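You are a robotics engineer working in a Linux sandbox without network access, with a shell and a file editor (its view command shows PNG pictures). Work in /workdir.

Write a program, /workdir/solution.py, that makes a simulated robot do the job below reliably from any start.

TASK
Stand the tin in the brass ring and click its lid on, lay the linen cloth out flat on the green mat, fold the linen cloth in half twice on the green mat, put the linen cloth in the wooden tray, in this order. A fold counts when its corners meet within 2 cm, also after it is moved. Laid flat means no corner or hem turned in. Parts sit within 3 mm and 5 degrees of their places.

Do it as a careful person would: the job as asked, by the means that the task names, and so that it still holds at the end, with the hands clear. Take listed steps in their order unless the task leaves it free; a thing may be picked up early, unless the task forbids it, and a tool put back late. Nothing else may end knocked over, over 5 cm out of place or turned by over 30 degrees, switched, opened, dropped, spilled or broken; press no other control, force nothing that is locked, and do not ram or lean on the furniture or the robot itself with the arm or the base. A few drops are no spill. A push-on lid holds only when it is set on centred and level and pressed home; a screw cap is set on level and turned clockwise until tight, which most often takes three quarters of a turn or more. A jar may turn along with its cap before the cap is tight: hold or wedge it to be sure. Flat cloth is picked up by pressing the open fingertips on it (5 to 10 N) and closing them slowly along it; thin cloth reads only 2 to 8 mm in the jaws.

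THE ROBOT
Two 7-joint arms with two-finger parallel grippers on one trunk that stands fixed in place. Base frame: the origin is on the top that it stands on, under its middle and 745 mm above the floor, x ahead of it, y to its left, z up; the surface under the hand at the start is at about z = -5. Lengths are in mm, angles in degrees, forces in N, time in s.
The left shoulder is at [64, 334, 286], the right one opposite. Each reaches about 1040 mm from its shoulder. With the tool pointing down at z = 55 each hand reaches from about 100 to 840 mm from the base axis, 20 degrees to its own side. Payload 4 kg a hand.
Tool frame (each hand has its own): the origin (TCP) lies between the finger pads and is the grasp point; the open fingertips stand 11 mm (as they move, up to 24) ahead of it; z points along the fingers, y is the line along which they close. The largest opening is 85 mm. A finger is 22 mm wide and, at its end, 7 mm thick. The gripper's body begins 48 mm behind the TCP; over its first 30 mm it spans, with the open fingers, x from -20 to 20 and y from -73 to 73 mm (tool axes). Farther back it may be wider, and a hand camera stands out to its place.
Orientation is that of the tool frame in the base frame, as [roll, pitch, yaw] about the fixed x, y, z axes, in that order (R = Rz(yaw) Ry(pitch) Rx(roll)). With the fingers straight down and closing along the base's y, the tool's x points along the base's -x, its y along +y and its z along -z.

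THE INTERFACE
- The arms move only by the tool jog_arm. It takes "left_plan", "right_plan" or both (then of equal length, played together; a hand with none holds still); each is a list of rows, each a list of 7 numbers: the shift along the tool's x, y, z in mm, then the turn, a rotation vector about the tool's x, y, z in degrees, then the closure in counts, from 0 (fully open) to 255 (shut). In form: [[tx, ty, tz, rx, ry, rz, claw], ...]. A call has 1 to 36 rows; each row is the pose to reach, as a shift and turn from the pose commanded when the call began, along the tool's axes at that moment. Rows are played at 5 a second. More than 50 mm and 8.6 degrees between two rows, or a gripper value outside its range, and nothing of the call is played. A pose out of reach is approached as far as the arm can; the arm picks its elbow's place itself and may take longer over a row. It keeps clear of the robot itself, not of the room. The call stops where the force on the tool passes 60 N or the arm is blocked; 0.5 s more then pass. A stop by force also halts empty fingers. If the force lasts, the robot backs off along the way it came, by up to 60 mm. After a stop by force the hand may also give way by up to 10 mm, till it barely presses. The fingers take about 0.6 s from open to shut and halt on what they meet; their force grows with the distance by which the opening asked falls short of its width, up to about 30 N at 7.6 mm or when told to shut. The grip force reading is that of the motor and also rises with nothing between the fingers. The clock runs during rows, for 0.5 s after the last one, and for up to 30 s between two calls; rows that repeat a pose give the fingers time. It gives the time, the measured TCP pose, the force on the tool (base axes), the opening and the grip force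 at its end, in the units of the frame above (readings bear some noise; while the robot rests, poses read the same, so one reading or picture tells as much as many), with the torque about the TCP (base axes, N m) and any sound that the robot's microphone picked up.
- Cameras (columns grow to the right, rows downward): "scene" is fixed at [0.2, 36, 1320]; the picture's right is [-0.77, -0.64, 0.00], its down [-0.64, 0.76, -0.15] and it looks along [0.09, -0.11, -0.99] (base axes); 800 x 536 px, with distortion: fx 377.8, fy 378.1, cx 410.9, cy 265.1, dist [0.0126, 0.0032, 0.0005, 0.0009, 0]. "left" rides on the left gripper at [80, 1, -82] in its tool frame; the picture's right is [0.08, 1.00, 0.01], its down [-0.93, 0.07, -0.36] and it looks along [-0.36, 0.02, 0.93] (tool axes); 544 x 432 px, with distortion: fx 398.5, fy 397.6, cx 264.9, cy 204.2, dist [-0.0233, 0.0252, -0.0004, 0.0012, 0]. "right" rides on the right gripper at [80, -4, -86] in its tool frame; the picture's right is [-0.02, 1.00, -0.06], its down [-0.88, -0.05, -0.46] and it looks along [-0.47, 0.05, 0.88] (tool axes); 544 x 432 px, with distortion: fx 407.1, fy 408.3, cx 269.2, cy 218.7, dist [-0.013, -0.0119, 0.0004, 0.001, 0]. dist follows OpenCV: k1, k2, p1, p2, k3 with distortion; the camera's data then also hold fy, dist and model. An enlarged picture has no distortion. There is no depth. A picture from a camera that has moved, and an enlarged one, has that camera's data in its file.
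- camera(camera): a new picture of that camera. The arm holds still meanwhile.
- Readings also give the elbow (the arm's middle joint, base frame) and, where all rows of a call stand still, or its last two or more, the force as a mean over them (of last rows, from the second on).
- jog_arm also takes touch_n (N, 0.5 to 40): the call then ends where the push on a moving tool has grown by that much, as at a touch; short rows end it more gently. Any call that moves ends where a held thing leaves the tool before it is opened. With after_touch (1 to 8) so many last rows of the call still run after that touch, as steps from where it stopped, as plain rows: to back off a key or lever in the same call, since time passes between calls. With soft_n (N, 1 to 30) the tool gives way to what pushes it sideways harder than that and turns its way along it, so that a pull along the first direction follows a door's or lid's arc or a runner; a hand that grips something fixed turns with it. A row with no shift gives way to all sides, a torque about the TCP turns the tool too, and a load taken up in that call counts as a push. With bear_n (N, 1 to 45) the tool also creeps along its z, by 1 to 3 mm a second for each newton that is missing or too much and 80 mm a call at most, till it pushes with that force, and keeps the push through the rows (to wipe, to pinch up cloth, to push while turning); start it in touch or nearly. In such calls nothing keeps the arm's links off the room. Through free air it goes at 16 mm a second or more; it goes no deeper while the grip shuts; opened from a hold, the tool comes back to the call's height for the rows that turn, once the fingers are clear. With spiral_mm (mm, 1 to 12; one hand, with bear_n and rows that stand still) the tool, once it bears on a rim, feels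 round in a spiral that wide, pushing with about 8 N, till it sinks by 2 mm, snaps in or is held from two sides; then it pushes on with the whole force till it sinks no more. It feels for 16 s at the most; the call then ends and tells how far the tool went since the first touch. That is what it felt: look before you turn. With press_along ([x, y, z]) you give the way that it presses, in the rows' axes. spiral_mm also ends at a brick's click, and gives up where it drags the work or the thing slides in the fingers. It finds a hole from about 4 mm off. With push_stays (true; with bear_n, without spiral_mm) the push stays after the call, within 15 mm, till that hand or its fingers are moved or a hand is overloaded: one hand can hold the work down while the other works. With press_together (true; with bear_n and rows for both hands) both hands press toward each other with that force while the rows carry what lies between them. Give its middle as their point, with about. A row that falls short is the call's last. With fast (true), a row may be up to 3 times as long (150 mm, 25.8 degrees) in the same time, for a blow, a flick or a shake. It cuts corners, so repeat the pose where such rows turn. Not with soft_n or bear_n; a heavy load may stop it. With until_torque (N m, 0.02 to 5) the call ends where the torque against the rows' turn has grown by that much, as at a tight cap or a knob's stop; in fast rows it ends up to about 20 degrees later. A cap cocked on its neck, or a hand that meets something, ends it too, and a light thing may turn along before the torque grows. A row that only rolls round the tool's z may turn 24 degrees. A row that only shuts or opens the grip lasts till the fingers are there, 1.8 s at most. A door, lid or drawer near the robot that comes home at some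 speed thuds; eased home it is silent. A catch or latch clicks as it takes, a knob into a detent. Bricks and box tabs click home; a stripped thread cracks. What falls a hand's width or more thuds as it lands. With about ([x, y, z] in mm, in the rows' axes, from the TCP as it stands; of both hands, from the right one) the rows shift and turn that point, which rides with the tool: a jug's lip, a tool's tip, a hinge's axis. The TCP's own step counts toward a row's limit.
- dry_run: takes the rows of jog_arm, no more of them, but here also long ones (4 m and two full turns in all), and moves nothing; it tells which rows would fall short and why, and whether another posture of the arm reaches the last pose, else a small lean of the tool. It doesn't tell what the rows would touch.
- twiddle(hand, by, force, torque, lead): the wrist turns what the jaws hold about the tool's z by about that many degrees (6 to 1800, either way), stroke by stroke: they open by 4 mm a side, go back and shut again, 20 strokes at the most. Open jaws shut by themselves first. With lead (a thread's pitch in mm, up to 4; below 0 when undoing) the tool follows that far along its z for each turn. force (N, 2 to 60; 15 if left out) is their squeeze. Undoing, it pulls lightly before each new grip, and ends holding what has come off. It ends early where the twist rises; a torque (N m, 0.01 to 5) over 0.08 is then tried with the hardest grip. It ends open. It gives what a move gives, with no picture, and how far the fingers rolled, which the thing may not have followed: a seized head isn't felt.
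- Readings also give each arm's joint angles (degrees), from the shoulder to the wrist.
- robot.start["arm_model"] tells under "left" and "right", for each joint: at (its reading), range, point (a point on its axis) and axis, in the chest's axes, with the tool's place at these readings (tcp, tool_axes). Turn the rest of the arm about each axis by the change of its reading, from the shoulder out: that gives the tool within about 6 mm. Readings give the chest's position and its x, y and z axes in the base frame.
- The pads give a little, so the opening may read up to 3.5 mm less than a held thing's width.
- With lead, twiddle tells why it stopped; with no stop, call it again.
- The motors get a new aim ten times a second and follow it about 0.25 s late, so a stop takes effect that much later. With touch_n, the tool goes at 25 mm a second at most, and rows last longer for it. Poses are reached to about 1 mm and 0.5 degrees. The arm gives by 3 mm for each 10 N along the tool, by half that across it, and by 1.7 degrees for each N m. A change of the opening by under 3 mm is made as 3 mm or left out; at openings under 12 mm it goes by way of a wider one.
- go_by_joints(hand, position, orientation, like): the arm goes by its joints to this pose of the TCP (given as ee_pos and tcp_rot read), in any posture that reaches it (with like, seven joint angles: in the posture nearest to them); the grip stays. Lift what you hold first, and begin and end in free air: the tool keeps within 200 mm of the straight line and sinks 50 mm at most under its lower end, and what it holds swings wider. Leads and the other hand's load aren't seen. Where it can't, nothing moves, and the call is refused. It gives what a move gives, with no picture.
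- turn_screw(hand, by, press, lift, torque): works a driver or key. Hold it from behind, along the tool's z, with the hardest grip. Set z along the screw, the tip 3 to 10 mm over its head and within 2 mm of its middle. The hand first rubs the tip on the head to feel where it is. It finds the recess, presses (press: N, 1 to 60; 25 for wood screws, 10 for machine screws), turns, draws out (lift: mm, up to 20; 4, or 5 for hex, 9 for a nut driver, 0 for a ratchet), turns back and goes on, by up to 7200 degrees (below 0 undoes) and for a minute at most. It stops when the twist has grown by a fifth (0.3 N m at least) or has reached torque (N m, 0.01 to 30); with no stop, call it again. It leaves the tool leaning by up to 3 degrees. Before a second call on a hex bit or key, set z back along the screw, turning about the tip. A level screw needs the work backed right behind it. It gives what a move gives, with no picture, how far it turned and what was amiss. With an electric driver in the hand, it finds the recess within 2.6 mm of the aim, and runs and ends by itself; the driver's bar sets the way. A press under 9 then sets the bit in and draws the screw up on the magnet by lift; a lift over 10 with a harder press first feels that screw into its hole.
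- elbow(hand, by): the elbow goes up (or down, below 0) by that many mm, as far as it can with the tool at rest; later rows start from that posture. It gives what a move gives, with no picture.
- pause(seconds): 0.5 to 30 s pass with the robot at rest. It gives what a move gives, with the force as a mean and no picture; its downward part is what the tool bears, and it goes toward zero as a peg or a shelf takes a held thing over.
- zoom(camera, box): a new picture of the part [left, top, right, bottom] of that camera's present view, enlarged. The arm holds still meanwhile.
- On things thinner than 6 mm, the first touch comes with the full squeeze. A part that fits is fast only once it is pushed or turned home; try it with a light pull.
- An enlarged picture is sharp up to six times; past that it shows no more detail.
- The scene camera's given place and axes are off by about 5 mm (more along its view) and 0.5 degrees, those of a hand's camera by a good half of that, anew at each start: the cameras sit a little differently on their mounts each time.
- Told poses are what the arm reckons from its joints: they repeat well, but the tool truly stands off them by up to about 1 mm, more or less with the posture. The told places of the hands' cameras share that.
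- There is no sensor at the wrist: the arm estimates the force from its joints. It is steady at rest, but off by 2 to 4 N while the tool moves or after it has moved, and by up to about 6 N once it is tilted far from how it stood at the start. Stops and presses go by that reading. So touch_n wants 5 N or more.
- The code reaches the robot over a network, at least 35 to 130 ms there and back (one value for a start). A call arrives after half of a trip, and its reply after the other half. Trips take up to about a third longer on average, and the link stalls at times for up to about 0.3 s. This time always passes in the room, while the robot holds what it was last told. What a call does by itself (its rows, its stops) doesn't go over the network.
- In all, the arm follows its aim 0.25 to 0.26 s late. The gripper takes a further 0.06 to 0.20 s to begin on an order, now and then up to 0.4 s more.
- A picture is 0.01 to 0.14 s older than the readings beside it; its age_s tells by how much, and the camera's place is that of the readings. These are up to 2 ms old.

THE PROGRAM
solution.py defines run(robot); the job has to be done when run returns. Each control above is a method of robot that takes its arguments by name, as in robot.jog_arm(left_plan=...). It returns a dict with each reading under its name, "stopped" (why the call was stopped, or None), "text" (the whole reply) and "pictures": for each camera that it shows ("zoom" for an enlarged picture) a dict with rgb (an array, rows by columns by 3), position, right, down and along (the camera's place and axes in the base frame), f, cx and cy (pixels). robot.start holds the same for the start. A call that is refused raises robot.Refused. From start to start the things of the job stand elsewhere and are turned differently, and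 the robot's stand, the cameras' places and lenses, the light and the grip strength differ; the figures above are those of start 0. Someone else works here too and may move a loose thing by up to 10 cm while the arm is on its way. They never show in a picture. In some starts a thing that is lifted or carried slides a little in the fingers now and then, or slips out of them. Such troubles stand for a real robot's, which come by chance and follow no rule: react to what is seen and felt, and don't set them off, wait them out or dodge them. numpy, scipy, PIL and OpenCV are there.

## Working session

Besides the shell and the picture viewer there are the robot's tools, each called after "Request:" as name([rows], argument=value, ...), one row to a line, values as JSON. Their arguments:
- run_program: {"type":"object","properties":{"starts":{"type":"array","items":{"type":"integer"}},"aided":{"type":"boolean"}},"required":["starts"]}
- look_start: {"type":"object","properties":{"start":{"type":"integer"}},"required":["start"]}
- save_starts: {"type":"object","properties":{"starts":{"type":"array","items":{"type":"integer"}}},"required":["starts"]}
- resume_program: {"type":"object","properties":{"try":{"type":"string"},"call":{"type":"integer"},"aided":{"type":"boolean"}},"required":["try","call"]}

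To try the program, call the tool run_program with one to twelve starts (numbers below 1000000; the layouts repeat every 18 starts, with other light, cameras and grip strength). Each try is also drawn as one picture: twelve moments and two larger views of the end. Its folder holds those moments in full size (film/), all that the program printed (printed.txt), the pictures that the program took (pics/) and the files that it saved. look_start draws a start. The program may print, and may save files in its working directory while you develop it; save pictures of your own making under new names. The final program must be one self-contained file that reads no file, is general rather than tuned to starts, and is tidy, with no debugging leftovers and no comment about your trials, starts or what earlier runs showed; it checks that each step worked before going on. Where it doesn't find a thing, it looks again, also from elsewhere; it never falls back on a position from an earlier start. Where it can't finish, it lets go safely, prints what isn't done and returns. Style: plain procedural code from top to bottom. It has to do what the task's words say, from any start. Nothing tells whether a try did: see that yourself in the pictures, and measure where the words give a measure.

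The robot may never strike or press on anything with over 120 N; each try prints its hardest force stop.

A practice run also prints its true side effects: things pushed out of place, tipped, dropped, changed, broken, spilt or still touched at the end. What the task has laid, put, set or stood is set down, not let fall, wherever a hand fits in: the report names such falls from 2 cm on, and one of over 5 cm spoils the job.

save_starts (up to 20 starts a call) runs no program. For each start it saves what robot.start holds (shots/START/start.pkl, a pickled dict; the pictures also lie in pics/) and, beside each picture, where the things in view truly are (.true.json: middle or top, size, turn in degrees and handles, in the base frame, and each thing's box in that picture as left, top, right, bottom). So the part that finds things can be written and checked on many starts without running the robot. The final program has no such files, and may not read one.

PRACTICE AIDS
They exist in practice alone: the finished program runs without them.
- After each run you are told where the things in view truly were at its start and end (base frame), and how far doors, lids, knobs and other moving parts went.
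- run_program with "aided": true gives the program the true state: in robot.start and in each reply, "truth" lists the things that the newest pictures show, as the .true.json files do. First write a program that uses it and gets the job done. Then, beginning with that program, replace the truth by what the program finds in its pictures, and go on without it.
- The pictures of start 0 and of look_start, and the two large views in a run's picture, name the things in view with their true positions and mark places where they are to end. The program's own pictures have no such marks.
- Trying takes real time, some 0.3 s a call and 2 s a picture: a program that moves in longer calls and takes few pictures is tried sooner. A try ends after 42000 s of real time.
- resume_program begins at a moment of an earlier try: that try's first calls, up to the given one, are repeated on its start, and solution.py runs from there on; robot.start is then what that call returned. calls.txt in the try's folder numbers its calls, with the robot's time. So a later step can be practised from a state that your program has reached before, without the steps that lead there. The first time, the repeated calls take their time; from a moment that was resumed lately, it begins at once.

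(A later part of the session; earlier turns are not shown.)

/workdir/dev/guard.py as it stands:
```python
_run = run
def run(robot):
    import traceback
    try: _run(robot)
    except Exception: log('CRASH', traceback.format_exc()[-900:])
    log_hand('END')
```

```bash
cd /workdir; cat src/d_clothsee.py; cat src/e_cloth.py | head -250
```

```text
# ---------------------------------------------------------------- seeing the cloth

def circle(middle, radius, z):
    return lifted(np.asarray(middle) + radius * way(np.arange(0, 360, 20)), z)


def open_mat(view):
    """The cells of a plan view in which nothing but the mat or the cloth can show."""
    z0, picture = S['z0'], view['picture']
    free = covered(view, [spot(along, out) for along in (S['end'], S['far end']) for out in (0, S['back'] - S['front'])])
    tray = corners_of(*S['tray'])
    hiding = [[lifted(tray, z0), lifted(tray, z0 + TRAY_RIM + 2)],
              [circle([0, 0], 58, z0), circle([-60, 0], 58, z0), circle([10, 0], 62, z0 + 90), circle([-30, 0], 40, 350)]]
    hiding += [[circle(foot, 76, z0), circle(foot, 62, 330)] for foot in FOOT.values()]
    for body in hiding:
        free &= ~covered(view, shadow(picture, np.vstack(body), z0))
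    return grown(free & view['seen'], -4)


def find_stripes(picture, middle):
    """Points on the cloth's blue stripes, wherever it lies, or None."""
    view = plan_view(picture, middle, 400, S['z0'] + 12)
    blue = blur(view['colour'][..., 2] - view['colour'][..., 0], 1)
    light = view['colour'][..., 2]
    thin = cv2.morphologyEx(blue, cv2.MORPH_TOPHAT, cv2.getStructuringElement(cv2.MORPH_ELLIPSE, (13, 13)))
    dark = cv2.morphologyEx(view['colour'][..., 0], cv2.MORPH_BLACKHAT, np.ones((13, 13)))
    stripes = grown(view['seen'], -8) & (thin > .04) & (dark > .04) & (light > np.median(light[view['seen']]) + .05)
    stripes &= cv2.morphologyEx(light, cv2.MORPH_BLACKHAT, np.ones((13, 13))) < 2 * thin
    density = blur(stripes, 35)
    if density.max() < .02:
        return None
    labels = ndimage.label(grown(stripes & (blur(stripes, 5) > .12), 22))[0]
    return view['grid'][stripes & (labels == np.argmax(np.bincount(labels[stripes])[1:]) + 1)]


def find_cloth(picture, middle):
    """The cloth's shape where it lies on the open mat, or None."""
    view = plan_view(picture, middle, 400, S['z0'] + 2)
    free = open_mat(view)
    green = blur(view['colour'] @ GREEN, .6)
    top = np.percentile(green[free], 90)
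    values, cut = np.clip(green[free], top - .45, top), top - .12
    for _ in range(8):
        if not (values < cut).any():
            return None
        cut = (np.median(values[values < cut]) + np.median(values[values >= cut])) / 2
    pale = grown(grown(free & (green < cut), -2), 2)
    core = largest(grown(pale, -7))
    if core.sum() < 3000:
        return None
    mask = ndimage.binary_fill_holes(largest(pale & grown(core, 30)))
    red = view['colour'][..., 0]
    if np.median(red[mask & ~grown(mask, -9)]) - np.median(red[free & grown(mask, 9) & ~mask]) < .2:
        return None
    edge = outline(view, mask)
    blue = blur(view['colour'][..., 2] - view['colour'][..., 0], 1.2)
    slope = (cv2.Sobel(blue, cv2.CV_32F, 1, 0) + 1j * cv2.Sobel(blue, cv2.CV_32F, 0, 1)) * grown(mask, -4)
    cloth = dict(view, mask=mask, edge=edge, hidden=~grown(free, -3)[cells(view, edge)],
                 middle=view['grid'][mask].mean(0), stripes=-slope ** 2)
    stripes = (blur(cloth['stripes'].real, 10) + 1j * blur(cloth['stripes'].imag, 10))[cells(view, edge)]
    along = (np.roll(edge, -10, 0) - np.roll(edge, 10, 0)) @ [1, 1j]
    cloth['with the weave'] = np.exp(-(wrap(np.degrees(np.angle(along) - np.angle(stripes) / 2), 90) / 12) ** 2 / 2)
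    cloth['tips'] = find_tips(cloth)
    return cloth


def find_cloth_in_bay(picture):
    """The cloth's outline against the wood of the tray's large bay, or None."""
    middle, angle, size = S['bay']
    view = plan_view(picture, middle, 170, S['z0'] + TRAY_FLOOR + 3)
    bay, blue = covered(view, corners_of(middle, angle, size + 4)) & view['seen'], view['colour'][..., 2]
    wood, linen = np.percentile(blue[bay], [12, 60])
    if linen - wood < .4:
        return None
    edge = outline(view, grown(grown(bay & (blue > .35 * wood + .65 * linen), -2), 2))
    return dict(view, edge=edge, hidden=~grown(bay, -2)[cells(view, edge)])


def fit_line(points):
    """A line through points: its middle, its direction and the points' mean distance from it."""
    middle = points.mean(0)
    _, spread, axes = np.linalg.svd(points - middle, full_matrices=False)
    return middle, axes[0] * np.sign(axes[0] @ (points[-1] - points[0]) + 1e-9), spread[1] / np.sqrt(len(points))


def crossing(first, second):
    return first[0] + first[1] * cross(second[0] - first[0], second[1]) / (cross(first[1], second[1]) + 1e-9)


def find_tips(cloth):
    """The points of the outline, each with a measure of how much it looks like one of the cloth's own corners."""
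    edge, count = cloth['edge'], len(cloth['edge'])

    def bend(near, far):
        before, after = np.roll(edge, near, 0) - np.roll(edge, far, 0), np.roll(edge, -far, 0) - np.roll(edge, -near, 0)
        return np.degrees(np.arctan2(cross(before, after), (before * after).sum(1)))

    tips = []
    for i in np.flatnonzero((bend(0, 9) == ndimage.maximum_filter1d(bend(0, 9), 25, mode='wrap')) & (bend(3, 16) > 35)):
        if cloth['hidden'][(i + np.arange(-8, 9)) % count].any():
            continue
        sides = [fit_line(edge[(i + sign * np.arange(4, 34)) % count]) for sign in (1, -1)]
        angle = max((heading(sides[1][1]) - heading(sides[0][1]) + 60) % 360 - 60, 0)
        inner = edge[i] + way(heading(sides[0][1]) + angle / 2) * 12
        stripes = cloth['stripes'][covered(cloth, circle(inner, 30, 0)[:, :2])]
        order = abs(stripes.sum()) / (np.abs(stripes).sum() + 1e-9)
        skew = max(abs(wrap(heading(side[1]) - np.degrees(np.angle(stripes.sum())) / 2, 90)) for side in sides)
        blunt = length(crossing(*sides) - edge[i])
        faults = [(angle - 90) / 18, skew / 14, max(side[2] for side in sides) / 1.3, max(blunt - 2, 0) / 2.5, (1 - order) / .35]
        tips.append(dict(index=i, at=edge[i], corner=float(np.exp(-np.square(faults).sum() / 2))))
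    return tips


def four_sides(cloth):
    """The quadrangle that fits the outline: its corners, and how far the outline strays from its sides and each corner."""
    edge = cloth['edge']
    angle = cv2.minAreaRect(np.float32(edge))[2]
    ends = [np.argmax(edge @ way(angle + 45 + 90 * k)) for k in range(4)]
    runs = [edge[(a + np.arange(max((b - a) % len(edge), 20))) % len(edge)][6:-6] for a, b in zip(ends, np.roll(ends, -1))]
    lines = [fit_line(run) for run in runs]
    corners = np.array([crossing(lines[k - 1], lines[k]) for k in range(4)])
    wavy = max(np.abs(cross(run - line[0], line[1])).max() for run, line in zip(runs, lines))
    blunt = ((corners - edge[ends]) * way(angle + 45 + 90 * np.arange(4))).sum(1)
    return corners, wavy, blunt


def side_lengths(corners):
    return np.linalg.norm(np.roll(corners, -1, 0) - corners, axis=1)


def look_at_cloth(aim, height):
    """The cloth on the mat as seen from above, or None. If a part of it is out of view, look again."""
    park('left')
    log_tag('cloth')
    best = None
    for _ in range(3):
        cloth = find_cloth(look_at(aim, height), spot(S['work'], -175))
        if cloth is None:
            break
        if best is None or cloth['hidden'].sum() < best['hidden'].sum():
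            best = cloth
        unseen = ~grown(cloth['seen'], -9)[cells(cloth, cloth['edge'])]
        if unseen.sum() < 8:
            break
        aim = aim + unit(cloth['edge'][unseen].mean(0) - aim) * 50
    log_cloth(best)
    return best


# ---------------------------------------------------------------- handling the cloth

CLOTH_SIDE = 338
PINCH = 42  # the opening from which the fingertips gather a ridge of cloth
HELD = .5  # the jaws read more than this with cloth in them
SIDE = {'left': 1, 'right': -1}
HAND_BALLS = np.array([[0, 0, -60, 48], [0, 35, -60, 32], [0, -35, -60, 32], [85, 0, -90, 32],
                       [55, 0, -160, 50], [0, 0, -250, 50]], float)


def hand_balls(q):
    return q[:3] + HAND_BALLS[:, :3] @ tool_axes(q).T


def usable(hand, q):
    """Whether the arm reaches the pose with its hand clear of the trunk and of both arms' feet."""
    posts = np.array([[15, 0], FOOT['left'], FOOT['right']])
    gaps = np.linalg.norm(hand_balls(q)[:, None, :2] - posts, axis=-1) - HAND_BALLS[:, 3:]
    return gaps.min() > 58 and in_reach(hand, q)


def arms_apart(left, right):
    arms = [np.linspace(FOOT[hand], wrist(q)[:2], 25) for hand, q in zip(HANDS, (left, right))]
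    gaps = np.linalg.norm(hand_balls(left)[:, None] - hand_balls(right), axis=-1) - HAND_BALLS[:, 3:] - HAND_BALLS[:, 3]
    return np.linalg.norm(arms[0][:, None] - arms[1], axis=-1).min() > 135 and gaps.min() > 25


def pinch_poses(hand, xy, yaw, opening=PINCH):
    """The usable poses with both open fingertips on the mat, for this yaw and for the opposite one."""
    poses = []
    for angle in yaw + 180 * np.arange(-3, 4):
        if abs(angle - middle_yaw(hand, xy)) < 180:
            toward = way(angle) * np.sign(way(angle) @ (FOOT[hand] - xy)) * (1 if length(xy - FOOT[hand]) < 450 else -1)
            leaning = (tip_pose(xy, 0, angle, opening, toward * slant) for slant in range(0, 25, 3))
            poses.append(next((q for q in leaning if usable(hand, q) and in_reach(hand, changed(q, rise=40))), None))
    return [q for q in poses if q is not None]


def pair(middle, axis, span, height, turns=(0, 0), lean=0):
    """Both hands shut, span apart along the axis, the left one at its head and leaning out by `lean`."""
    return {hand: hold_pose(hand, middle + SIDE[hand] * way(axis) * span / 2, height, axis + turn,
                            lean=-way(axis) * lean * (hand == 'left')) for hand, turn in zip(HANDS, turns)}


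def set_down(goals):
    """Bring the fingertips down until they touch."""
    for hand in sorted(goals, reverse=True):
        jump(hand, raised(hand, goals[hand]))
    play(in_step([{hand: changed(q, rise=up) for hand, q in goals.items()} for up in (40, 20, 8)], 25, 7))
    for hand, q in goals.items():
        touch_down(hand, q)


def gathering(hand, press=2.4):
    """Rows that press the open fingertips on the cloth and shut them along it."""
    wide = 85 - S['claw'][hand] / 3
    return [changed(hand, rise=tip_ahead(w) - tip_ahead(wide) - press, opening=w)
            for w in (wide, *np.linspace(wide, 13, 5), 0, 0)]


def pinch(goals):
    set_down(goals)
    log_hand('down', *goals)
    rows = {hand: gathering(hand) for hand in goals}
    play(rows)
    log_hand('pinch', *goals)
    if min(map(opening, goals)) < HELD:
        play({hand: rows[hand][::-1] for hand in goals})
        raise Mishap('the fingers got no cloth')


def check_held(hands=HANDS):
    if min(map(opening, hands)) < HELD:
        raise Mishap('the cloth slipped out of a hand')


def let_go(axis, gap=18):
    """Open both hands a little and draw them off the ends of the ridge that they held."""
    play({hand: [changed(hand, opening=gap)] * 2 for hand in HANDS})
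    apart = {hand: raised(hand, changed(hand, pose(hand)[:2] + SIDE[hand] * way(axis) * 28), pose(hand)[2] - S['z0'] - 8)
             for hand in HANDS}
    play(in_step([apart, {hand: raised(hand, q) for hand, q in apart.items()}], 18, 7))


def lift_off(hands=HANDS):
    play(in_step([{hand: changed(hand, rise=up) for hand in hands} for up in (0, 3, 20)]
                 + [{hand: raised(hand, pose(hand)) for hand in hands}], 32, 7))


def drag_out(hand):
    """Hang the cloth from one hand and lay it down at full length at the place of work."""
    q = pose(hand)
    low, high = (150, 290) if hand == 'right' else (20, 220)
    yaw = np.clip(q[3], low, high)
    path = [(tip_place(q), max(q[2] - S['z0'], 50), q[3]), (spot(S['work'] - 40, -190), max(q[2], 150), yaw)]
    path += [(spot(S['work'] + along, out), height, yaw) for along, out, height in
             ((60, -160, 460), (290, -130, 460), (220, -135, 400), (-90, -160, 60), (-135, -160, 16))]
    carry([{hand: hold_pose(hand, *point)} for point in path], 38)
    play({hand: [changed(hand, opening=50)] * 2})
    S['crumpled'] = []


def put_down():
    """After a mishap, lay down on the mat what is still held."""
    for _ in range(3):
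        holding = [hand for hand in HANDS if S['claw'][hand] > 240 and opening(hand) > HELD]
        log_hand('put down')
        for hand in HANDS:
            if hand not in holding[-1:] and S['claw'][hand] > 200:
                play({hand: [changed(hand, rise=3, opening=40)] * 2})
        for hand in HANDS:
            if holding and hand != holding[-1]:
                park(hand)
        try:
            if holding:
                drag_out(holding[-1])
            return
        except Mishap:
            continue


def tray_room(xy):
    """How far a point lies outside the tray."""
    return -cv2.pointPolygonTest(np.float32(corners_of(*S['tray'])), tuple(map(float, xy)), True)


def fetch_cloth():
    """Find the cloth by its stripes, take it by the end that is nearest to the place of work and draw it there."""
    park('left')
    log_tag('heap')
    for place in (spot(S['end'], -380), spot(S['work'], -200), S['bay'][0], spot(S['end'] - 200, -380)):
        points = find_stripes(look_at(place, 500, -30), place)
        if points is not None and length(points.mean(0) - place) > 110:
            points = find_stripes(look_at(points.mean(0), 500, -30), points.mean(0))
        if points is not None:
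            break
    else:
        raise GiveUp('the cloth was not found')
    middle = points.mean(0)
    goal = spot(S['work'] - 80, -100) + S['dice'].normal(size=2) * 60 * S['fetches']
    S['fetches'] += 1
    for xy in points[np.argsort(np.linalg.norm(points - goal, axis=1))][20::10]:
        xy = xy + unit(middle - xy) * 14
        poses = pinch_poses('right', xy, heading(middle - xy))
        if poses and abs(tray_room(xy)) > 45:
            log('fetch', xy, middle); log_truth('linen cloth')
            pinch({'right': min(poses, key=lambda q: abs(q[3] - 220))})
            return drag_out('right')
    raise GiveUp('the cloth lies out of reach')


def grips_at(cloth, hand, tip, axis):
    """Pinches near a tip with both fingertips on the cloth, as (cost, pose); best is a ridge along the axis."""
    near = cloth['grid'][covered(cloth, circle(tip['at'], 70, 0)[:, :2]) & cloth['mask']]
    near = near[np.argsort(np.linalg.norm(near - tip['at'], axis=1))]
    prints = np.array([[x, y] for x in (-12, 12) for y in (-PINCH / 2 - 11, 0, PINCH / 2 + 11)])
    grips = []
    for turn in (0, 30, -30, 60, -60, 90):
        yaw = axis + turn
        fits = cloth['mask'][cells(cloth, near[:, None] + prints @ way(np.array([yaw, yaw + 90])))].all(1)
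        xy = near[fits.argmax()]
        if fits.any() and min(tray_room(xy + way(yaw + 90) * y) for y in (-34, 0, 34)) > 17:
            grips += [(abs(turn) / 250 + length(xy - tip['at']) / 150 + length(q[4:6]) / 100, q)
                      for q in pinch_poses(hand, xy, yaw)]
    return grips


def hem_likeness(cloth, a, b):
    """How far the outline between two tips runs straight, and along the stripes or across them (0 to 1)."""
    edge, count = cloth['edge'], len(cloth['edge'])
    run, first = min(((q['index'] - p['index']) % count, p['index']) for p, q in ((a, b), (b, a)))
    straight = np.clip((length(a['at'] - b['at']) / run - .8) / .15, 0, 1)
    return cloth['with the weave'][(first + np.arange(run)) % count].mean() * straight


def can_spread(goals, turn):
    """Whether the wrists can turn far enough for the whole way over the front edge and back."""
    return all(abs(q[3] + turn - middle_yaw(hand, spot(S['work'] + SIDE[hand] * 155, out))) < 160
               for hand, q in goals.items() for out in (70, -310))


def choose_pair(cloth, tried):
    """Pinches at the two tips that most likely are the ends of one hem, on another side than those tried in vain.

    Returns the poses, whether it looks like a whole hem, and the side of the cloth as a heading.
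    """
    def trust(tip):
        crumpled = any(length(xy - tip['at']) < 75 for xy in S['crumpled'])
        return 0 if crumpled else np.interp(tip['corner'], [0, .15, 1], [.1, .8, 1])

    pairs = []
    for a, b in permutations(cloth['tips'], 2):
        apart = length(a['at'] - b['at'])
        if apart > 190:
            hem, inward = hem_likeness(cloth, a, b), leads_inward(a['at'], b['at'], cloth['middle'])
            side = heading(a['at'] - b['at']) + (-90 if inward else 90)
            whole = hem > .5 and 295 < apart < 365 and cloth['mask'].sum() > 55000
            score = (1.2 * np.interp(hem, [.25, .55], [0, 1]) * np.interp(apart, [275, 300, 350, 375], [0, 1, 1, 0])
                     + np.interp(apart, [170, 320, 340, 460], [0, .3, .3, -1]) + .4 * hem + .8 * (trust(a) + trust(b))
                     + .2 * inward + whole * (.3 * inward + min(apart - 295, 28) / 30)
                     - 1.5 * sum(abs(wrap(side - other)) < 45 for other in tried) + S['dice'].normal() * .05)
            pairs.append((score, whole, side, a, b))
    best = (-99, None, False, 0)
    for score, whole, side, a, b in sorted(pairs, key=lambda entry: -entry[0]):
        axis = heading(a['at'] - b['at'])
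        turn = wrap(heading(S['u']) - axis)
        if score - .4 < best[0] or abs(turn) > 135:
            continue
        for (left_cost, left), (right_cost, right) in product(grips_at(cloth, 'left', a, axis), grips_at(cloth, 'right', b, axis)):
            goals = {'left': left, 'right': right}
            twist = abs(left[3] + turn - 135) + abs(right[3] + turn - 190)
            total = score - left_cost - right_cost - abs(turn) / 500 - twist / 3000
            if total > best[0] and can_spread(goals, turn) and arms_apart(left, right):
                best = total, goals, whole and max(abs(wrap(q[3] - axis, 180)) for q in (left, right)) < 5, side
                log_pair = (round(score, 2), round(total, 2), uv(a['at']), uv(b['at']), a['corner'], b['corner'], turn, wrap(left[3] - axis, 180), wrap(right[3] - axis, 180))
    if best[1]: log('pair', *log_pair)  # dev
    return best[1:]


def leads_inward(left, right, body):
    """Whether the cloth's body is in front of the hands once they stand side by side along the mat."""
    return cross(left - right, body - right) < 0


def shake_out(cloth):
    """Take the cloth by one tip and lay it down anew."""
    options = [(tip['corner'] + length(tip['at'] - cloth['middle']) / 200 - cost + S['dice'].normal() * .1, hand, q)
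               for tip in cloth['tips'] for hand in HANDS
               for cost, q in grips_at(cloth, hand, tip, heading(tip['at'] - cloth['middle']))]
    if not options:
        return fetch_cloth()
    _, hand, q = max(options, key=lambda option: option[0])
    log('shake', hand, q)
    if hand == 'left':
        park('right')
    pinch({hand: q})
    drag_out(hand)


def held_span():
    return length(tip_place(pose('left')) - tip_place(pose('right')))


def hang(goals):
    """Lift the cloth by two pinches and draw it gently taut between them. Returns their span and the hands' turns."""
    def pull():
        return (np.array(S['reply']['right_ft_force']) - S['reply']['left_ft_force'])[:2] @ S['u']

    pinch(goals)
    left, right = tip_place(goals['left']), tip_place(goals['right'])
```

```bash
cd /workdir; cat src/e_cloth.py | tail -n +251
```

```text
    middle, span, square = (left + right) / 2, length(left - right) - 8, heading(S['u'])
    axis = square - wrap(square - heading(left - right))
    turns = [goals[hand][3] - axis for hand in HANDS]
    air = spot(S['work'], -140)
    carry([pair(middle, axis, span, 40, turns)]
          + [pair(middle + (air - middle) * t, axis + (square - axis) * t, span, 130 + 210 * min(1, 1.5 * t), turns)
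             for t in np.linspace(0, 1, 7)], 40)
    pulls = [pull()]
    while span < 400 and pulls[-1] < np.median(pulls[-6:-1] or pulls) + 4:
        check_held()
        span += 8
        if play(in_step([pair(air, square, span, 340, turns)], 20, 7)):
            raise Mishap('the cloth was pulled out of a hand')
        pulls.append(pull())
    check_held()
    log('pulls', np.array(pulls))
    return held_span() - 10, turns


def smooth_ridges():
    """Set the fingertips on the mat and open them toward the rear, which strokes the pinched ridges out."""
    rows = {}
    for hand in HANDS:
        touch_down(hand, changed(hand, rise=-8))
    for hand in HANDS:
        q = pose(hand)
        rows[hand] = [changed(q, q[:2] + w * (SIDE[hand] * S['u'] / 20 - S['v'] / 2), opening=w,
                              rise=tip_ahead(w) - tip_ahead(0) - 1.5) for w in (0, *np.linspace(13, PINCH + 3, 5))]
    play(rows)
    lift_off()


def lay_inward(span, turns, by_hem):
    """Let the cloth hang beyond the table's edge and draw it in over it, which wipes its trailing part flat."""
    square = heading(S['u'])
    along = max(S['work'], (corners_of(*S['tray']) @ S['u']).max() + span / 2 + 35)

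    def at(out, height):
        return pair(spot(along, out), square, span, height, turns)

    last = next((out for out in range(-302, -150, 10) if all(usable(*entry) for entry in at(out, 8).items())), -150)
    rest, height = at(last, 8), 55 if by_hem or span > 330 else 110
    for hand, q in rest.items():
        for level in pinch_poses(hand, tip_place(q) - S['v'] * PINCH / 2, q[3]):
            if by_hem and abs(level[3] - q[3]) < 1:
                rest[hand] = tip_pose(tip_place(q), 8, q[3], 0, level[4:6])
    carry([at(70, 330), at(70, height + 15), at(-100, height), at(last + 10, height), at(last - 2, 25), rest], 30)
    check_held()
    S['crumpled'] = [] if by_hem else [tip_place(q) for q in rest.values()]
    smooth_ridges() if by_hem else let_go(square, 36)


def lay_outward(span, turns):
    """Lay the cloth down toward the front and let go just past the table's edge, where the ridges fall out."""
    carry([pair(spot(S['work'], out), heading(S['u']), span, height, turns)
           for out, height in ((-305, 325), (-303, 300), (-235, 250), (-30, 45), (32, 14))], 26)
    S['crumpled'] = []
    let_go(heading(S['u']), 36)


def spread(cloth, goals, by_hem):
    """Hang the cloth from two points and lay it down. A held hem has to lead, or it would end folded back."""
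    inward = leads_inward(tip_place(goals['left']), tip_place(goals['right']), cloth['middle'])
    span, turns = hang(goals)
    by_hem = by_hem and 275 < span < 330
    log('span', span, ('I' if inward else 'O') if by_hem else 'g')
    if by_hem and not inward:
        lay_outward(span, turns)
    else:
        lay_inward(span, turns, by_hem)


def slide(places, shift, widen=0):
    """Press the shut fingertips on the cloth at these places ({hand: xy}) and shift it along the mat."""
    yaw = heading(S['u'])
    ends = {hand: hold_pose(hand, xy + shift + SIDE[hand] * S['u'] * widen, 0, yaw) for hand, xy in places.items()}
    begins = {hand: hold_pose(hand, xy, 115, yaw) for hand, xy in places.items()}
    leans = {hand: max(begins[hand][4:6], ends[hand][4:6], key=length) for hand in places}
    set_down({hand: tip_pose(xy, 0, yaw, 0, leans[hand]) for hand, xy in places.items()})
    play({hand: [changed(hand, rise=-1.5)] * 2 for hand in places})
    log_hand('pressing', *places)
    carry([{hand: changed(hand, pose(hand)[:2] + tip_place(ends[hand]) - xy, rise=-S['pressed'][hand])
            for hand, xy in places.items()}], 10)
    log_hand('slid', *places)
    lift_off(places)


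def pull_back(cloth):
    """Slide a spread cloth that reaches over the front edge back by its rear corners. False if they are not in order."""
    inner = cloth['grid'][grown(cloth['mask'], -17)]
    if S['crumpled'] or cloth['mask'].sum() < 55000:
        return False
    rear = (inner @ S['v']).min() - S['front']
    left, right = [inner[np.argmax(inner @ (SIDE[hand] * S['u'] - S['v']))] for hand in HANDS]
    shift = spot(S['work'], min(-336, rear - 10)) - (left + right) / 2
    if length(left - right) < 190 or rear + shift @ S['v'] < -365:
        return False
    log('pull back', uv(left), uv(right), shift @ S['v'])
    slide({'left': left, 'right': right}, shift, 2)
    return True


def pull_in(cloth):
    """Draw what hangs over the front edge up onto the mat."""
    inner = cloth['grid'][grown(cloth['mask'], -7)]
    band = inner[inner @ S['v'] > (inner @ S['v']).max() - 40]
    left, right = (band[band @ S['u'] * side > (band @ S['u'] * side).max() - 25].mean(0) for side in (1, -1))
    log('pull in', uv(left), uv(right))
    slide({'left': left, 'right': right} if length(left - right) > 190 else {'right': band.mean(0)}, -110 * S['v'])


def stroke_out(corner, middle):
    """Hold the cloth down in its middle and stroke a kinked corner outward. False if the hands cannot get there."""
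    outward = unit(corner - middle)
    stroking, holding = HANDS if outward @ S['u'] > 0 else HANDS[::-1]
    for end, hold in product(pinch_poses(stroking, corner + outward * 16, heading(outward) + 90, 0),
                             pinch_poses(holding, middle, heading(S['u']), 0)):
        goals = {stroking: changed(end, end[:2] - outward * 68), holding: hold}
        if usable(stroking, goals[stroking]) and arms_apart(goals['left'], goals['right']) and tray_room(tip_place(end)) > 15:
            log('stroke', uv(corner))
            set_down(goals)
            play({holding: [changed(holding, rise=-12)],
                  stroking: [changed(stroking, pose(stroking)[:2] + outward * max(d, 0), rise=-1.5) for d in range(-8, 69, 4)]})
            lift_off()
            return True
    return False


def flat_corners(cloth, patience):
    """The corners of the cloth if it lies flat and wholly on the mat, else None.

    Waves that stay however often the cloth is spread are put up with as the patience (1 to 0) runs out.
    """
    corners, wavy, blunt = four_sides(cloth)
    sides = side_lengths(corners)
    skew = abs(length(corners[0] - corners[2]) - length(corners[1] - corners[3]))
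    faults = np.array([wavy, blunt.max(), np.ptp(sides), skew, CLOTH_SIDE - sides.mean()])
    flat = (faults < np.array([13, 11, 28, 32, 20]) - patience * np.array([4, 3, 7, 8, 13])).all()
    return corners if flat and cloth['hidden'].sum() < 15 else None


def lay_flat():
    """Spread the cloth again and again, from other sides when that gains nothing, until it lies flat."""
    widest, tried, nearly_flat, kinked = 0, [], 0, 0
    for _ in range(45):
        try:
            cloth = look_at_cloth(spot(S['work'], -200), 570)
            if cloth is None:
                fetch_cloth()
                continue
            corners = flat_corners(cloth, max(1 - nearly_flat / 12, 0))
            if corners is not None:
                S['side'] = side_lengths(corners).mean()
                return corners
            area, (corners, _, blunt) = cloth['mask'].sum(), four_sides(cloth)
            in_front = cloth['edge'] @ S['v'] > S['front'] - 12
            overhanging = (cloth['hidden'] & in_front).sum()
            if (cloth['hidden'] & ~in_front).mean() > .15 and area < 55000:
                fetch_cloth()
                continue
            if overhanging >= 15 and pull_back(cloth):
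                continue
            if overhanging > 110:
                pull_in(cloth)
                continue
            if area > widest + 4000:
                widest, tried = area, []
            if area > 104000:
                nearly_flat += 1
                kinked = kinked + 1 if 9.5 < blunt.max() < 24 else 0
                if kinked > 1 and stroke_out(corners[blunt.argmax()], cloth['middle']):
                    kinked, tried = 0, []
                    continue
            goals, by_hem, side = choose_pair(cloth, tried)
            if goals and len(tried) < (12 if widest > 104000 else 4):
                tried.append(side)
                spread(cloth, goals, by_hem)
            else:
                widest, tried = 0, []
                shake_out(cloth)
        except Mishap as mishap:
            log('MISHAP', mishap)
            put_down()
    raise GiveUp('the cloth would not lie flat')
```

```bash
cd /workdir; cat src/*.py dev/guard.py > solution.py; python3 -m py_compile solution.py && echo ok; cat dev/sum.sh; ls dev; ls runs | tail -30; df -h /workdir | tail -1
```

```text
ok
for d in $(ls -d /workdir/runs/$1* | sort -t t -k4 -n); do echo -n "$(basename $d | sed 's/.*start//'): "; awk '/^CLOTH/{if(!f)printf "%d ",$2*100+.5} /^span/{printf "(%d%s) ",$2,$3} /^MISHAP/{f=0;printf "[M:%s %s %s] ",$3,$4,$NF} /^pull back/{printf "PB "} /^stroke/{printf "STROKE "} /^pull in/{printf "PI "} /^fetch/{printf "F "} /^shake/{printf "SH "} /^FOLD/{f=1;printf "%s ",$1} /^NOTE/{$1="";printf "{%s } ",$0} /^TRAY/{printf "TRAY "} /out of reach/{printf "OOR "} /refused/{printf "REF "} /^seated/{printf "spiral "} /^moved/{printf "moved "} /left the tool/{printf "SLIP "} /^take/{printf "%s ",$2} /Error|GiveUp:|Mishap:/{printf "<<%s>> ",substr($0,length($0)-30)} /^END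 r/{printf "t=%d rt=%s",$4,$6}' $d/log.txt | sed 's/\.0//g; s/excess //g; s/, / /g; s/wavy /w/g; s/blunt /b/g; s/gap /G/g; s/{ edge [0-9]* }//; s/{ /{/g; s/ }/}/g'; echo; done
aid.py
b.sh
base.py
cl.py
cl2.py
cl_view.py
e1.py
e10.py
e11.py
e12.py
e13.py
e14.py
e15.py
e16.py
e2.py
e3.py
e4.py
e5.py
e6.py
e7.py
e8.py
e9.py
ed.py
fl.py
folds.py
geo.py
geo2.py
geo3.py
guard.py
lib.py
m1.py
m2.py
mont.py
multi.py
pr.py
raw.py
sh2.py
sh3.py
show.py
snaps.py
sum.sh
t1.py
t10.py
t11.py
t2.py
t3.py
t4.py
t5.py
t6.py
t7.py
t8.py
t9.py
vis.py
x1.py
x10.py
x11.py
x12.py
x13.py
x14.py
x15.py
x16.py
x17.py
x18.py
x19.py
x2.py
x3.py
x4.py
x5.py
x6.py
x7.py
x8.py
x9.py
044_start39
045_start47
045_start49
045_start50
045_start51
045_start52
045_start53
045_start57
045_start58
045_start60
045_start63
045_start64
045_start66
046_start50
047_start50
048_start50
049_start72
049_start73
049_start74
049_start75
049_start76
049_start77
049_start78
049_start80
049_start82
049_start87
049_start88
049_start89
050_start74
051_start74
/dev/vda        252G  4.6G   77G   6% /
```

Request:
run_program(starts=[90,91,92,93,94,95,96,97,99,101,102,107], aided=true)

```text
start 90: the program ran to its end; ended at 2594 s after 1043 calls; force stops 0; side effects: none; picture: runs/052_start90/film.png
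truly, at the start (base frame, mm): wooden tray middle [666.0, -292.0, 7.0], turned 144.0 degrees; wax tin middle [653.0, -318.0, 16.0], turned 144.0 degrees; tin lid middle [590.0, -261.0, 7.0], turned 144.0 degrees; linen cloth middle [444.0, -433.0, 14.0], its own corners [[457.0, -403.0, -5.0], [445.0, -303.0, 8.0], [365.0, -499.0, -5.0], [478.0, -511.0, -5.0]], 28% lying open; green mat top [101.0, -75.0, -5.0], turned 139.0 degrees; wooden tray top [635.0, -269.0, 1.0], turned 144.0 degrees; letter i block middle [655.0, -537.0, 6.0], turned 164.0 degrees; wooden reglet middle [666.0, -614.0, 6.0], turned 139.0 degrees; metal furniture bar middle [660.0, -664.0, 6.0], turned 141.0 degrees; star block middle [728.0, -530.0, 6.0], turned 172.0 degrees; spring quoin middle [606.0, -728.0, 12.0], turned 87.0 degrees
truly, at the end (base frame, mm): wooden tray middle [666.0, -292.0, 7.0], turned 144.0 degrees; wax tin middle [742.0, -370.0, 16.0], turned 144.0 degrees; tin lid middle [742.0, -370.0, 27.0], turned 144.0 degrees; linen cloth middle [413.0, -13.0, -12.0], its own corners [[596.0, -40.0, -71.0], [358.0, 182.0, -73.0], [195.0, -32.0, 1.0], [436.0, -232.0, 8.0]], 78% lying open; green mat top [101.0, -75.0, -5.0], turned 139.0 degrees; wooden tray top [635.0, -269.0, 1.0], turned 144.0 degrees

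start 91: the program ran to its end; ended at 942 s after 381 calls; force stops 0; side effects: none; picture: runs/052_start91/film.png
truly, at the start (base frame, mm): wooden tray middle [588.0, -295.0, 5.0], turned 134.0 degrees; wax tin middle [569.0, -322.0, 15.0], turned 134.0 degrees; tin lid middle [515.0, -250.0, 5.0], turned 134.0 degrees; linen cloth middle [436.0, -510.0, 15.0], its own corners [[452.0, -484.0, -7.0], [451.0, -386.0, -3.0], [346.0, -565.0, -7.0], [467.0, -601.0, 3.0]], 27% lying open; wooden tray top [559.0, -265.0, -1.0], turned 134.0 degrees; letter i block middle [555.0, -537.0, 4.0], turned 110.0 degrees; spring quoin middle [434.0, -676.0, 10.0], turned 157.0 degrees; metal furniture bar middle [499.0, -657.0, 3.0], turned 127.0 degrees; wooden reglet middle [590.0, -638.0, 3.0], turned 151.0 degrees; star block middle [653.0, -540.0, 3.0], turned 112.0 degrees; letter b block middle [705.0, -620.0, 4.0], turned 158.0 degrees
truly, at the end (base frame, mm): wooden tray middle [588.0, -295.0, 5.0], turned 134.0 degrees; wax tin middle [653.0, -392.0, 15.0], turned 135.0 degrees; tin lid middle [653.0, -392.0, 27.0], turned 134.0 degrees; linen cloth middle [567.0, -253.0, 1.0], its own corners [[576.0, -138.0, -1.0], [575.0, -142.0, 1.0], [576.0, -145.0, 2.0], [571.0, -149.0, -1.0]], 26% lying open; wooden tray top [560.0, -265.0, -1.0], turned 134.0 degrees; letter i block middle [555.0, -537.0, 4.0], turned 110.0 degrees; star block middle [653.0, -540.0, 3.0], turned 112.0 degrees; wooden reglet middle [590.0, -638.0, 3.0], turned 151.0 degrees; metal furniture bar middle [499.0, -657.0, 3.0], turned 127.0 degrees

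start 92: the program ran to its end; ended at 794 s after 317 calls; force stops 0; side effects: none; picture: runs/052_start92/film.png
truly, at the start (base frame, mm): wooden tray middle [629.0, -328.0, 6.0], turned 125.0 degrees; wax tin middle [607.0, -351.0, 16.0], turned 125.0 degrees; tin lid middle [564.0, -272.0, 6.0], turned 125.0 degrees; linen cloth middle [490.0, -532.0, 14.0], its own corners [[518.0, -520.0, -6.0], [517.0, -413.0, 9.0], [377.0, -574.0, -6.0], [512.0, -599.0, -6.0]], 25% lying open; green mat top [139.0, -99.0, -7.0], turned 132.0 degrees; wooden tray top [605.0, -294.0, 0.0], turned 125.0 degrees; metal furniture bar middle [547.0, -702.0, 4.0], turned 148.0 degrees; spring quoin middle [534.0, -799.0, 11.0], turned 86.0 degrees; letter i block middle [626.0, -632.0, 4.0], turned 113.0 degrees; wooden reglet middle [659.0, -722.0, 3.0], turned 111.0 degrees; star block middle [716.0, -613.0, 5.0], turned 105.0 degrees
truly, at the end (base frame, mm): wooden tray middle [629.0, -328.0, 6.0], turned 125.0 degrees; wax tin middle [679.0, -433.0, 16.0], turned 126.0 degrees; tin lid middle [679.0, -433.0, 28.0], turned 152.0 degrees; linen cloth middle [390.0, -75.0, -1.0], its own corners [[226.0, -153.0, -4.0], [215.0, -130.0, -5.0], [457.0, 99.0, -3.0], [452.0, 86.0, -9.0]], 48% lying open; green mat top [139.0, -99.0, -7.0], turned 132.0 degrees; wooden tray top [606.0, -294.0, 0.0], turned 125.0 degrees

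start 93: the program ran to its end; ended at 533 s after 206 calls; force stops 0; side effects: none; picture: runs/052_start93/film.png
truly, at the start (base frame, mm): wooden tray middle [683.0, -161.0, 8.0], turned 149.0 degrees; wax tin middle [672.0, -189.0, 17.0], turned 149.0 degrees; tin lid middle [604.0, -136.0, 8.0], turned 149.0 degrees; linen cloth middle [493.0, -361.0, 17.0], its own corners [[508.0, -340.0, -4.0], [500.0, -236.0, 10.0], [395.0, -400.0, -4.0], [558.0, -458.0, -4.0]], 27% lying open; green mat top [123.0, -26.0, -4.0], turned 145.0 degrees; wooden tray top [650.0, -141.0, 2.0], turned 149.0 degrees; letter i block middle [726.0, -385.0, 7.0], turned 137.0 degrees; wooden reglet middle [724.0, -490.0, 5.0], turned 164.0 degrees
truly, at the end (base frame, mm): wooden tray middle [684.0, -161.0, 8.0], turned 149.0 degrees; tin lid middle [765.0, -234.0, 29.0], turned 156.0 degrees; linen cloth middle [315.0, 186.0, -1.0], its own corners [[264.0, 294.0, -4.0], [259.0, 267.0, -3.0], [258.0, 263.0, -4.0], [267.0, 296.0, -2.0]], 28% lying open; green mat top [123.0, -26.0, -4.0], turned 145.0 degrees; wooden tray top [651.0, -141.0, 2.0], turned 149.0 degrees

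start 94: the program ran to its end; ended at 591 s after 243 calls; force stops 0; side effects: none; picture: runs/052_start94/film.png
truly, at the start (base frame, mm): wooden tray middle [644.0, -445.0, 6.0], turned 128.0 degrees; wax tin middle [623.0, -469.0, 16.0], turned 128.0 degrees; tin lid middle [576.0, -392.0, 6.0], turned 128.0 degrees; linen cloth middle [450.0, -635.0, 16.0], its own corners [[475.0, -615.0, -6.0], [486.0, -520.0, 1.0], [343.0, -680.0, -6.0], [489.0, -713.0, -6.0]], 25% lying open; green mat top [128.0, -130.0, -6.0], turned 129.0 degrees; wooden tray top [619.0, -413.0, 0.0], turned 128.0 degrees; letter i block middle [558.0, -634.0, 5.0], turned 102.0 degrees
truly, at the end (base frame, mm): wooden tray middle [644.0, -445.0, 6.0], turned 128.0 degrees; wax tin middle [699.0, -548.0, 16.0], turned 128.0 degrees; tin lid middle [699.0, -548.0, 28.0], turned 127.0 degrees; linen cloth middle [634.0, -406.0, 2.0], its own corners [[647.0, -298.0, 3.0], [648.0, -293.0, 1.0], [645.0, -300.0, 0.0], [643.0, -300.0, 4.0]], 26% lying open; green mat top [128.0, -130.0, -6.0], turned 129.0 degrees; wooden tray top [619.0, -413.0, 0.0], turned 128.0 degrees; letter i block middle [558.0, -634.0, 5.0], turned 102.0 degrees; star block middle [663.0, -690.0, 4.0], turned 137.0 degrees; metal furniture bar middle [517.0, -777.0, 4.0], turned 118.0 degrees; wooden reglet middle [627.0, -798.0, 4.0], turned 130.0 degrees

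start 95: the program ran to its end; ended at 759 s after 309 calls; force stops 0; side effects: none; picture: runs/052_start95/film.png
truly, at the start (base frame, mm): wooden tray middle [606.0, -463.0, 4.0], turned 131.0 degrees; wax tin middle [588.0, -484.0, 12.0], turned 131.0 degrees; tin lid middle [543.0, -418.0, 4.0], turned 131.0 degrees; linen cloth middle [386.0, -656.0, 11.0], its own corners [[420.0, -635.0, -7.0], [411.0, -532.0, 19.0], [271.0, -677.0, -7.0], [414.0, -756.0, -7.0]], 27% lying open; green mat top [107.0, -165.0, -7.0], turned 130.0 degrees; wooden tray top [583.0, -436.0, -1.0], turned 131.0 degrees; letter i block middle [561.0, -643.0, 5.0], turned 159.0 degrees; wooden reglet middle [545.0, -733.0, 3.0], turned 156.0 degrees; star block middle [664.0, -702.0, 5.0], turned 172.0 degrees; metal furniture bar middle [556.0, -835.0, 3.0], turned 139.0 degrees; letter b block middle [696.0, -769.0, 5.0], turned 106.0 degrees; spring quoin middle [537.0, -893.0, 11.0], turned 145.0 degrees
truly, at the end (base frame, mm): wooden tray middle [608.0, -460.0, 4.0], turned 130.0 degrees; wax tin middle [657.0, -549.0, 12.0], turned 129.0 degrees; tin lid middle [657.0, -549.0, 23.0], turned 130.0 degrees; linen cloth middle [593.0, -422.0, 2.0], its own corners [[606.0, -318.0, 2.0], [603.0, -312.0, -1.0], [593.0, -305.0, -1.0], [610.0, -317.0, 0.0]], 26% lying open; green mat top [107.0, -165.0, -7.0], turned 130.0 degrees; wooden tray top [585.0, -432.0, -1.0], turned 130.0 degrees; letter i block middle [561.0, -643.0, 5.0], turned 159.0 degrees; star block middle [664.0, -702.0, 5.0], turned 172.0 degrees; wooden reglet middle [545.0, -733.0, 3.0], turned 156.0 degrees; letter b block middle [696.0, -769.0, 5.0], turned 106.0 degrees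; metal furniture bar middle [556.0, -835.0, 3.0], turned 139.0 degrees

start 96: the program ran to its end; ended at 717 s after 293 calls; force stops 0; side effects: none; picture: runs/052_start96/film.png
truly, at the start (base frame, mm): wooden tray middle [743.0, -280.0, 4.0], turned 138.0 degrees; wax tin middle [726.0, -307.0, 13.0], turned 138.0 degrees; tin lid middle [669.0, -240.0, 4.0], turned 138.0 degrees; linen cloth middle [573.0, -529.0, 10.0], its own corners [[606.0, -514.0, -8.0], [633.0, -403.0, 8.0], [483.0, -568.0, -8.0], [584.0, -673.0, -8.0]], 30% lying open; green mat top [176.0, -103.0, -8.0], turned 142.0 degrees; wooden tray top [714.0, -254.0, -2.0], turned 138.0 degrees; letter i block middle [749.0, -516.0, 4.0], turned 172.0 degrees; wooden reglet middle [749.0, -591.0, 2.0], turned 148.0 degrees; spring quoin middle [683.0, -696.0, 9.0], turned 113.0 degrees
truly, at the end (base frame, mm): wooden tray middle [743.0, -280.0, 4.0], turned 138.0 degrees; wax tin middle [812.0, -370.0, 13.0], turned 136.0 degrees; tin lid middle [812.0, -370.0, 26.0], turned 128.0 degrees; linen cloth middle [715.0, -247.0, 1.0], its own corners [[722.0, -135.0, -1.0], [720.0, -148.0, 5.0], [724.0, -141.0, 1.0], [720.0, -130.0, -1.0]], 26% lying open; green mat top [176.0, -103.0, -8.0], turned 142.0 degrees; wooden tray top [714.0, -254.0, -2.0], turned 138.0 degrees; letter i block middle [749.0, -516.0, 4.0], turned 172.0 degrees; star block middle [806.0, -513.0, 4.0], turned -166.0 degrees; wooden reglet middle [749.0, -591.0, 2.0], turned 148.0 degrees

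start 97: the program ran to its end; ended at 982 s after 398 calls; force stops 0; side effects: none; picture: runs/052_start97/film.png
truly, at the start (base frame, mm): wooden tray middle [578.0, -338.0, 10.0], turned 135.0 degrees; wax tin middle [560.0, -363.0, 19.0], turned 135.0 degrees; tin lid middle [508.0, -296.0, 10.0], turned 135.0 degrees; linen cloth middle [355.0, -462.0, 21.0], its own corners [[385.0, -455.0, -1.0], [392.0, -357.0, -1.0], [260.0, -506.0, -1.0], [355.0, -572.0, -1.0]], 27% lying open; green mat top [57.0, -70.0, -2.0], turned 132.0 degrees; wooden tray top [551.0, -311.0, 4.0], turned 135.0 degrees; metal furniture bar middle [500.0, -695.0, 8.0], turned 121.0 degrees; letter i block middle [577.0, -566.0, 9.0], turned 169.0 degrees; wooden reglet middle [560.0, -661.0, 8.0], turned 144.0 degrees; star block middle [604.0, -628.0, 9.0], turned 132.0 degrees; spring quoin middle [438.0, -757.0, 16.0], turned 88.0 degrees; letter b block middle [674.0, -620.0, 10.0], turned 157.0 degrees
truly, at the end (base frame, mm): wooden tray middle [578.0, -338.0, 10.0], turned 135.0 degrees; wax tin middle [639.0, -428.0, 19.0], turned 135.0 degrees; tin lid middle [639.0, -428.0, 31.0], turned 135.0 degrees; linen cloth middle [559.0, -298.0, 9.0], its own corners [[558.0, -190.0, 23.0], [555.0, -190.0, 24.0], [573.0, -204.0, 24.0], [548.0, -199.0, 5.0]], 25% lying open; green mat top [57.0, -70.0, -2.0], turned 132.0 degrees; wooden tray top [551.0, -311.0, 4.0], turned 135.0 degrees; letter i block middle [577.0, -566.0, 9.0], turned 169.0 degrees; star block middle [604.0, -628.0, 9.0], turned 132.0 degrees; letter b block middle [674.0, -620.0, 10.0], turned 157.0 degrees; wooden reglet middle [560.0, -661.0, 8.0], turned 144.0 degrees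; metal furniture bar middle [500.0, -695.0, 8.0], turned 121.0 degrees

start 99: the program ran to its end; ended at 619 s after 251 calls; force stops 0; side effects: none; picture: runs/052_start99/film.png
truly, at the start (base frame, mm): wooden tray middle [583.0, -450.0, 11.0], turned 124.0 degrees; wax tin middle [561.0, -471.0, 20.0], turned 124.0 degrees; tin lid middle [521.0, -395.0, 11.0], turned 124.0 degrees; linen cloth middle [360.0, -578.0, 18.0], its own corners [[377.0, -555.0, -1.0], [400.0, -478.0, -1.0], [245.0, -593.0, -1.0], [384.0, -677.0, -1.0]], 26% lying open; green mat top [123.0, -92.0, -1.0], turned 121.0 degrees; wooden tray top [561.0, -418.0, 5.0], turned 124.0 degrees; letter i block middle [476.0, -680.0, 10.0], turned 83.0 degrees; star block middle [550.0, -692.0, 10.0], turned 92.0 degrees; wooden reglet middle [507.0, -781.0, 10.0], turned 116.0 degrees; metal furniture bar middle [422.0, -813.0, 10.0], turned 107.0 degrees; letter b block middle [625.0, -787.0, 10.0], turned 94.0 degrees; spring quoin middle [363.0, -858.0, 17.0], turned 81.0 degrees
truly, at the end (base frame, mm): wooden tray middle [583.0, -450.0, 11.0], turned 124.0 degrees; wax tin middle [628.0, -551.0, 20.0], turned 124.0 degrees; tin lid middle [628.0, -551.0, 32.0], turned 124.0 degrees; linen cloth middle [574.0, -412.0, 8.0], its own corners [[594.0, -303.0, 6.0], [588.0, -310.0, 19.0], [588.0, -302.0, 11.0], [599.0, -304.0, 9.0]], 26% lying open; green mat top [123.0, -92.0, -1.0], turned 121.0 degrees; wooden tray top [561.0, -419.0, 5.0], turned 124.0 degrees; letter i block middle [476.0, -680.0, 10.0], turned 83.0 degrees; star block middle [550.0, -692.0, 10.0], turned 92.0 degrees; wooden reglet middle [507.0, -781.0, 10.0], turned 116.0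 degrees

start 101: the program ran to its end; ended at 687 s after 280 calls; force stops 0; side effects: none; picture: runs/052_start101/film.png
truly, at the start (base frame, mm): wooden tray middle [605.0, -405.0, 3.0], turned 131.0 degrees; wax tin middle [586.0, -428.0, 12.0], turned 131.0 degrees; tin lid middle [538.0, -357.0, 3.0], turned 131.0 degrees; linen cloth middle [376.0, -547.0, 8.0], its own corners [[408.0, -547.0, -9.0], [447.0, -437.0, 0.0], [305.0, -570.0, -3.0], [379.0, -665.0, -9.0]], 31% lying open; green mat top [97.0, -93.0, -9.0], turned 128.0 degrees; wooden tray top [580.0, -376.0, -3.0], turned 131.0 degrees; letter i block middle [541.0, -580.0, 2.0], turned 148.0 degrees; wooden reglet middle [525.0, -688.0, 0.0], turned 121.0 degrees; star block middle [640.0, -689.0, 3.0], turned 164.0 degrees
truly, at the end (base frame, mm): wooden tray middle [606.0, -405.0, 3.0], turned 131.0 degrees; wax tin middle [661.0, -499.0, 12.0], turned 131.0 degrees; tin lid middle [661.0, -499.0, 23.0], turned 131.0 degrees; linen cloth middle [593.0, -365.0, -1.0], its own corners [[599.0, -252.0, -2.0], [598.0, -258.0, -3.0], [601.0, -257.0, 3.0], [596.0, -251.0, 2.0]], 26% lying open; green mat top [97.0, -93.0, -9.0], turned 128.0 degrees; wooden tray top [580.0, -376.0, -3.0], turned 131.0 degrees; letter i block middle [541.0, -580.0, 2.0], turned 148.0 degrees; wooden reglet middle [525.0, -688.0, 0.0], turned 121.0 degrees; star block middle [640.0, -689.0, 3.0], turned 164.0 degrees

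start 102: the program ran to its end; ended at 1043 s after 400 calls; force stops 0; side effects: none; picture: runs/052_start102/film.png
truly, at the start (base frame, mm): wooden tray middle [540.0, -444.0, 5.0], turned 124.0 degrees; wax tin middle [518.0, -465.0, 14.0], turned 124.0 degrees; tin lid middle [478.0, -388.0, 5.0], turned 124.0 degrees; linen cloth middle [331.0, -637.0, 13.0], its own corners [[353.0, -601.0, -6.0], [351.0, -508.0, 10.0], [254.0, -707.0, 6.0], [360.0, -739.0, -6.0]], 28% lying open; green mat top [35.0, -116.0, -7.0], turned 128.0 degrees; wooden tray top [518.0, -412.0, -1.0], turned 124.0 degrees; letter i block middle [470.0, -654.0, 5.0], turned 130.0 degrees; metal furniture bar middle [431.0, -726.0, 3.0], turned 118.0 degrees; star block middle [573.0, -693.0, 6.0], turned 163.0 degrees; wooden reglet middle [504.0, -770.0, 3.0], turned 115.0 degrees; spring quoin middle [419.0, -870.0, 10.0], turned 138.0 degrees; letter b block middle [584.0, -816.0, 5.0], turned 138.0 degrees
truly, at the end (base frame, mm): wooden tray middle [540.0, -444.0, 5.0], turned 124.0 degrees; wax tin middle [583.0, -544.0, 14.0], turned 124.0 degrees; tin lid middle [583.0, -544.0, 26.0], turned 124.0 degrees; linen cloth middle [535.0, -408.0, 3.0], its own corners [[547.0, -302.0, 10.0], [546.0, -294.0, 6.0], [549.0, -296.0, 4.0], [544.0, -325.0, 1.0]], 25% lying open; green mat top [35.0, -116.0, -7.0], turned 128.0 degrees; wooden tray top [518.0, -412.0, -1.0], turned 124.0 degrees; letter i block middle [470.0, -654.0, 5.0], turned 130.0 degrees; star block middle [573.0, -693.0, 6.0], turned 163.0 degrees; metal furniture bar middle [431.0, -726.0, 3.0], turned 118.0 degrees

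start 107: the program ran to its end; ended at 570 s after 236 calls; force stops 0; side effects: none; picture: runs/052_start107/film.png
truly, at the start (base frame, mm): wooden tray middle [558.0, -339.0, 8.0], turned 97.0 degrees; wax tin middle [530.0, -347.0, 16.0], turned 97.0 degrees; tin lid middle [529.0, -266.0, 8.0], turned 97.0 degrees; linen cloth middle [250.0, -366.0, 13.0], its own corners [[288.0, -373.0, -3.0], [365.0, -292.0, 9.0], [125.0, -330.0, -3.0], [171.0, -448.0, -3.0]], 29% lying open; wooden tray top [553.0, -303.0, 2.0], turned 97.0 degrees; letter i block middle [409.0, -547.0, 8.0], turned 110.0 degrees; metal furniture bar middle [311.0, -607.0, 6.0], turned 95.0 degrees; wooden reglet middle [385.0, -665.0, 6.0], turned 86.0 degrees; spring quoin middle [230.0, -630.0, 12.0], turned 75.0 degrees; star block middle [501.0, -634.0, 8.0], turned 142.0 degrees; letter b block middle [437.0, -705.0, 7.0], turned 108.0 degrees
truly, at the end (base frame, mm): wooden tray middle [558.0, -339.0, 8.0], turned 97.0 degrees; wax tin middle [552.0, -443.0, 16.0], turned 97.0 degrees; tin lid middle [552.0, -443.0, 27.0], turned 97.0 degrees; linen cloth middle [557.0, -322.0, 8.0], its own corners [[616.0, -219.0, 8.0], [623.0, -215.0, 5.0], [623.0, -272.0, 9.0], [584.0, -256.0, 11.0]], 27% lying open; green mat top [240.0, 153.0, -4.0], turned 102.0 degrees; wooden tray top [554.0, -303.0, 2.0], turned 97.0 degrees; letter i block middle [409.0, -547.0, 8.0], turned 110.0 degrees; star block middle [501.0, -634.0, 8.0], turned 142.0 degrees; metal furniture bar middle [311.0, -607.0, 6.0], turned 95.0 degrees; wooden reglet middle [385.0, -665.0, 6.0], turned 86.0 degrees
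```

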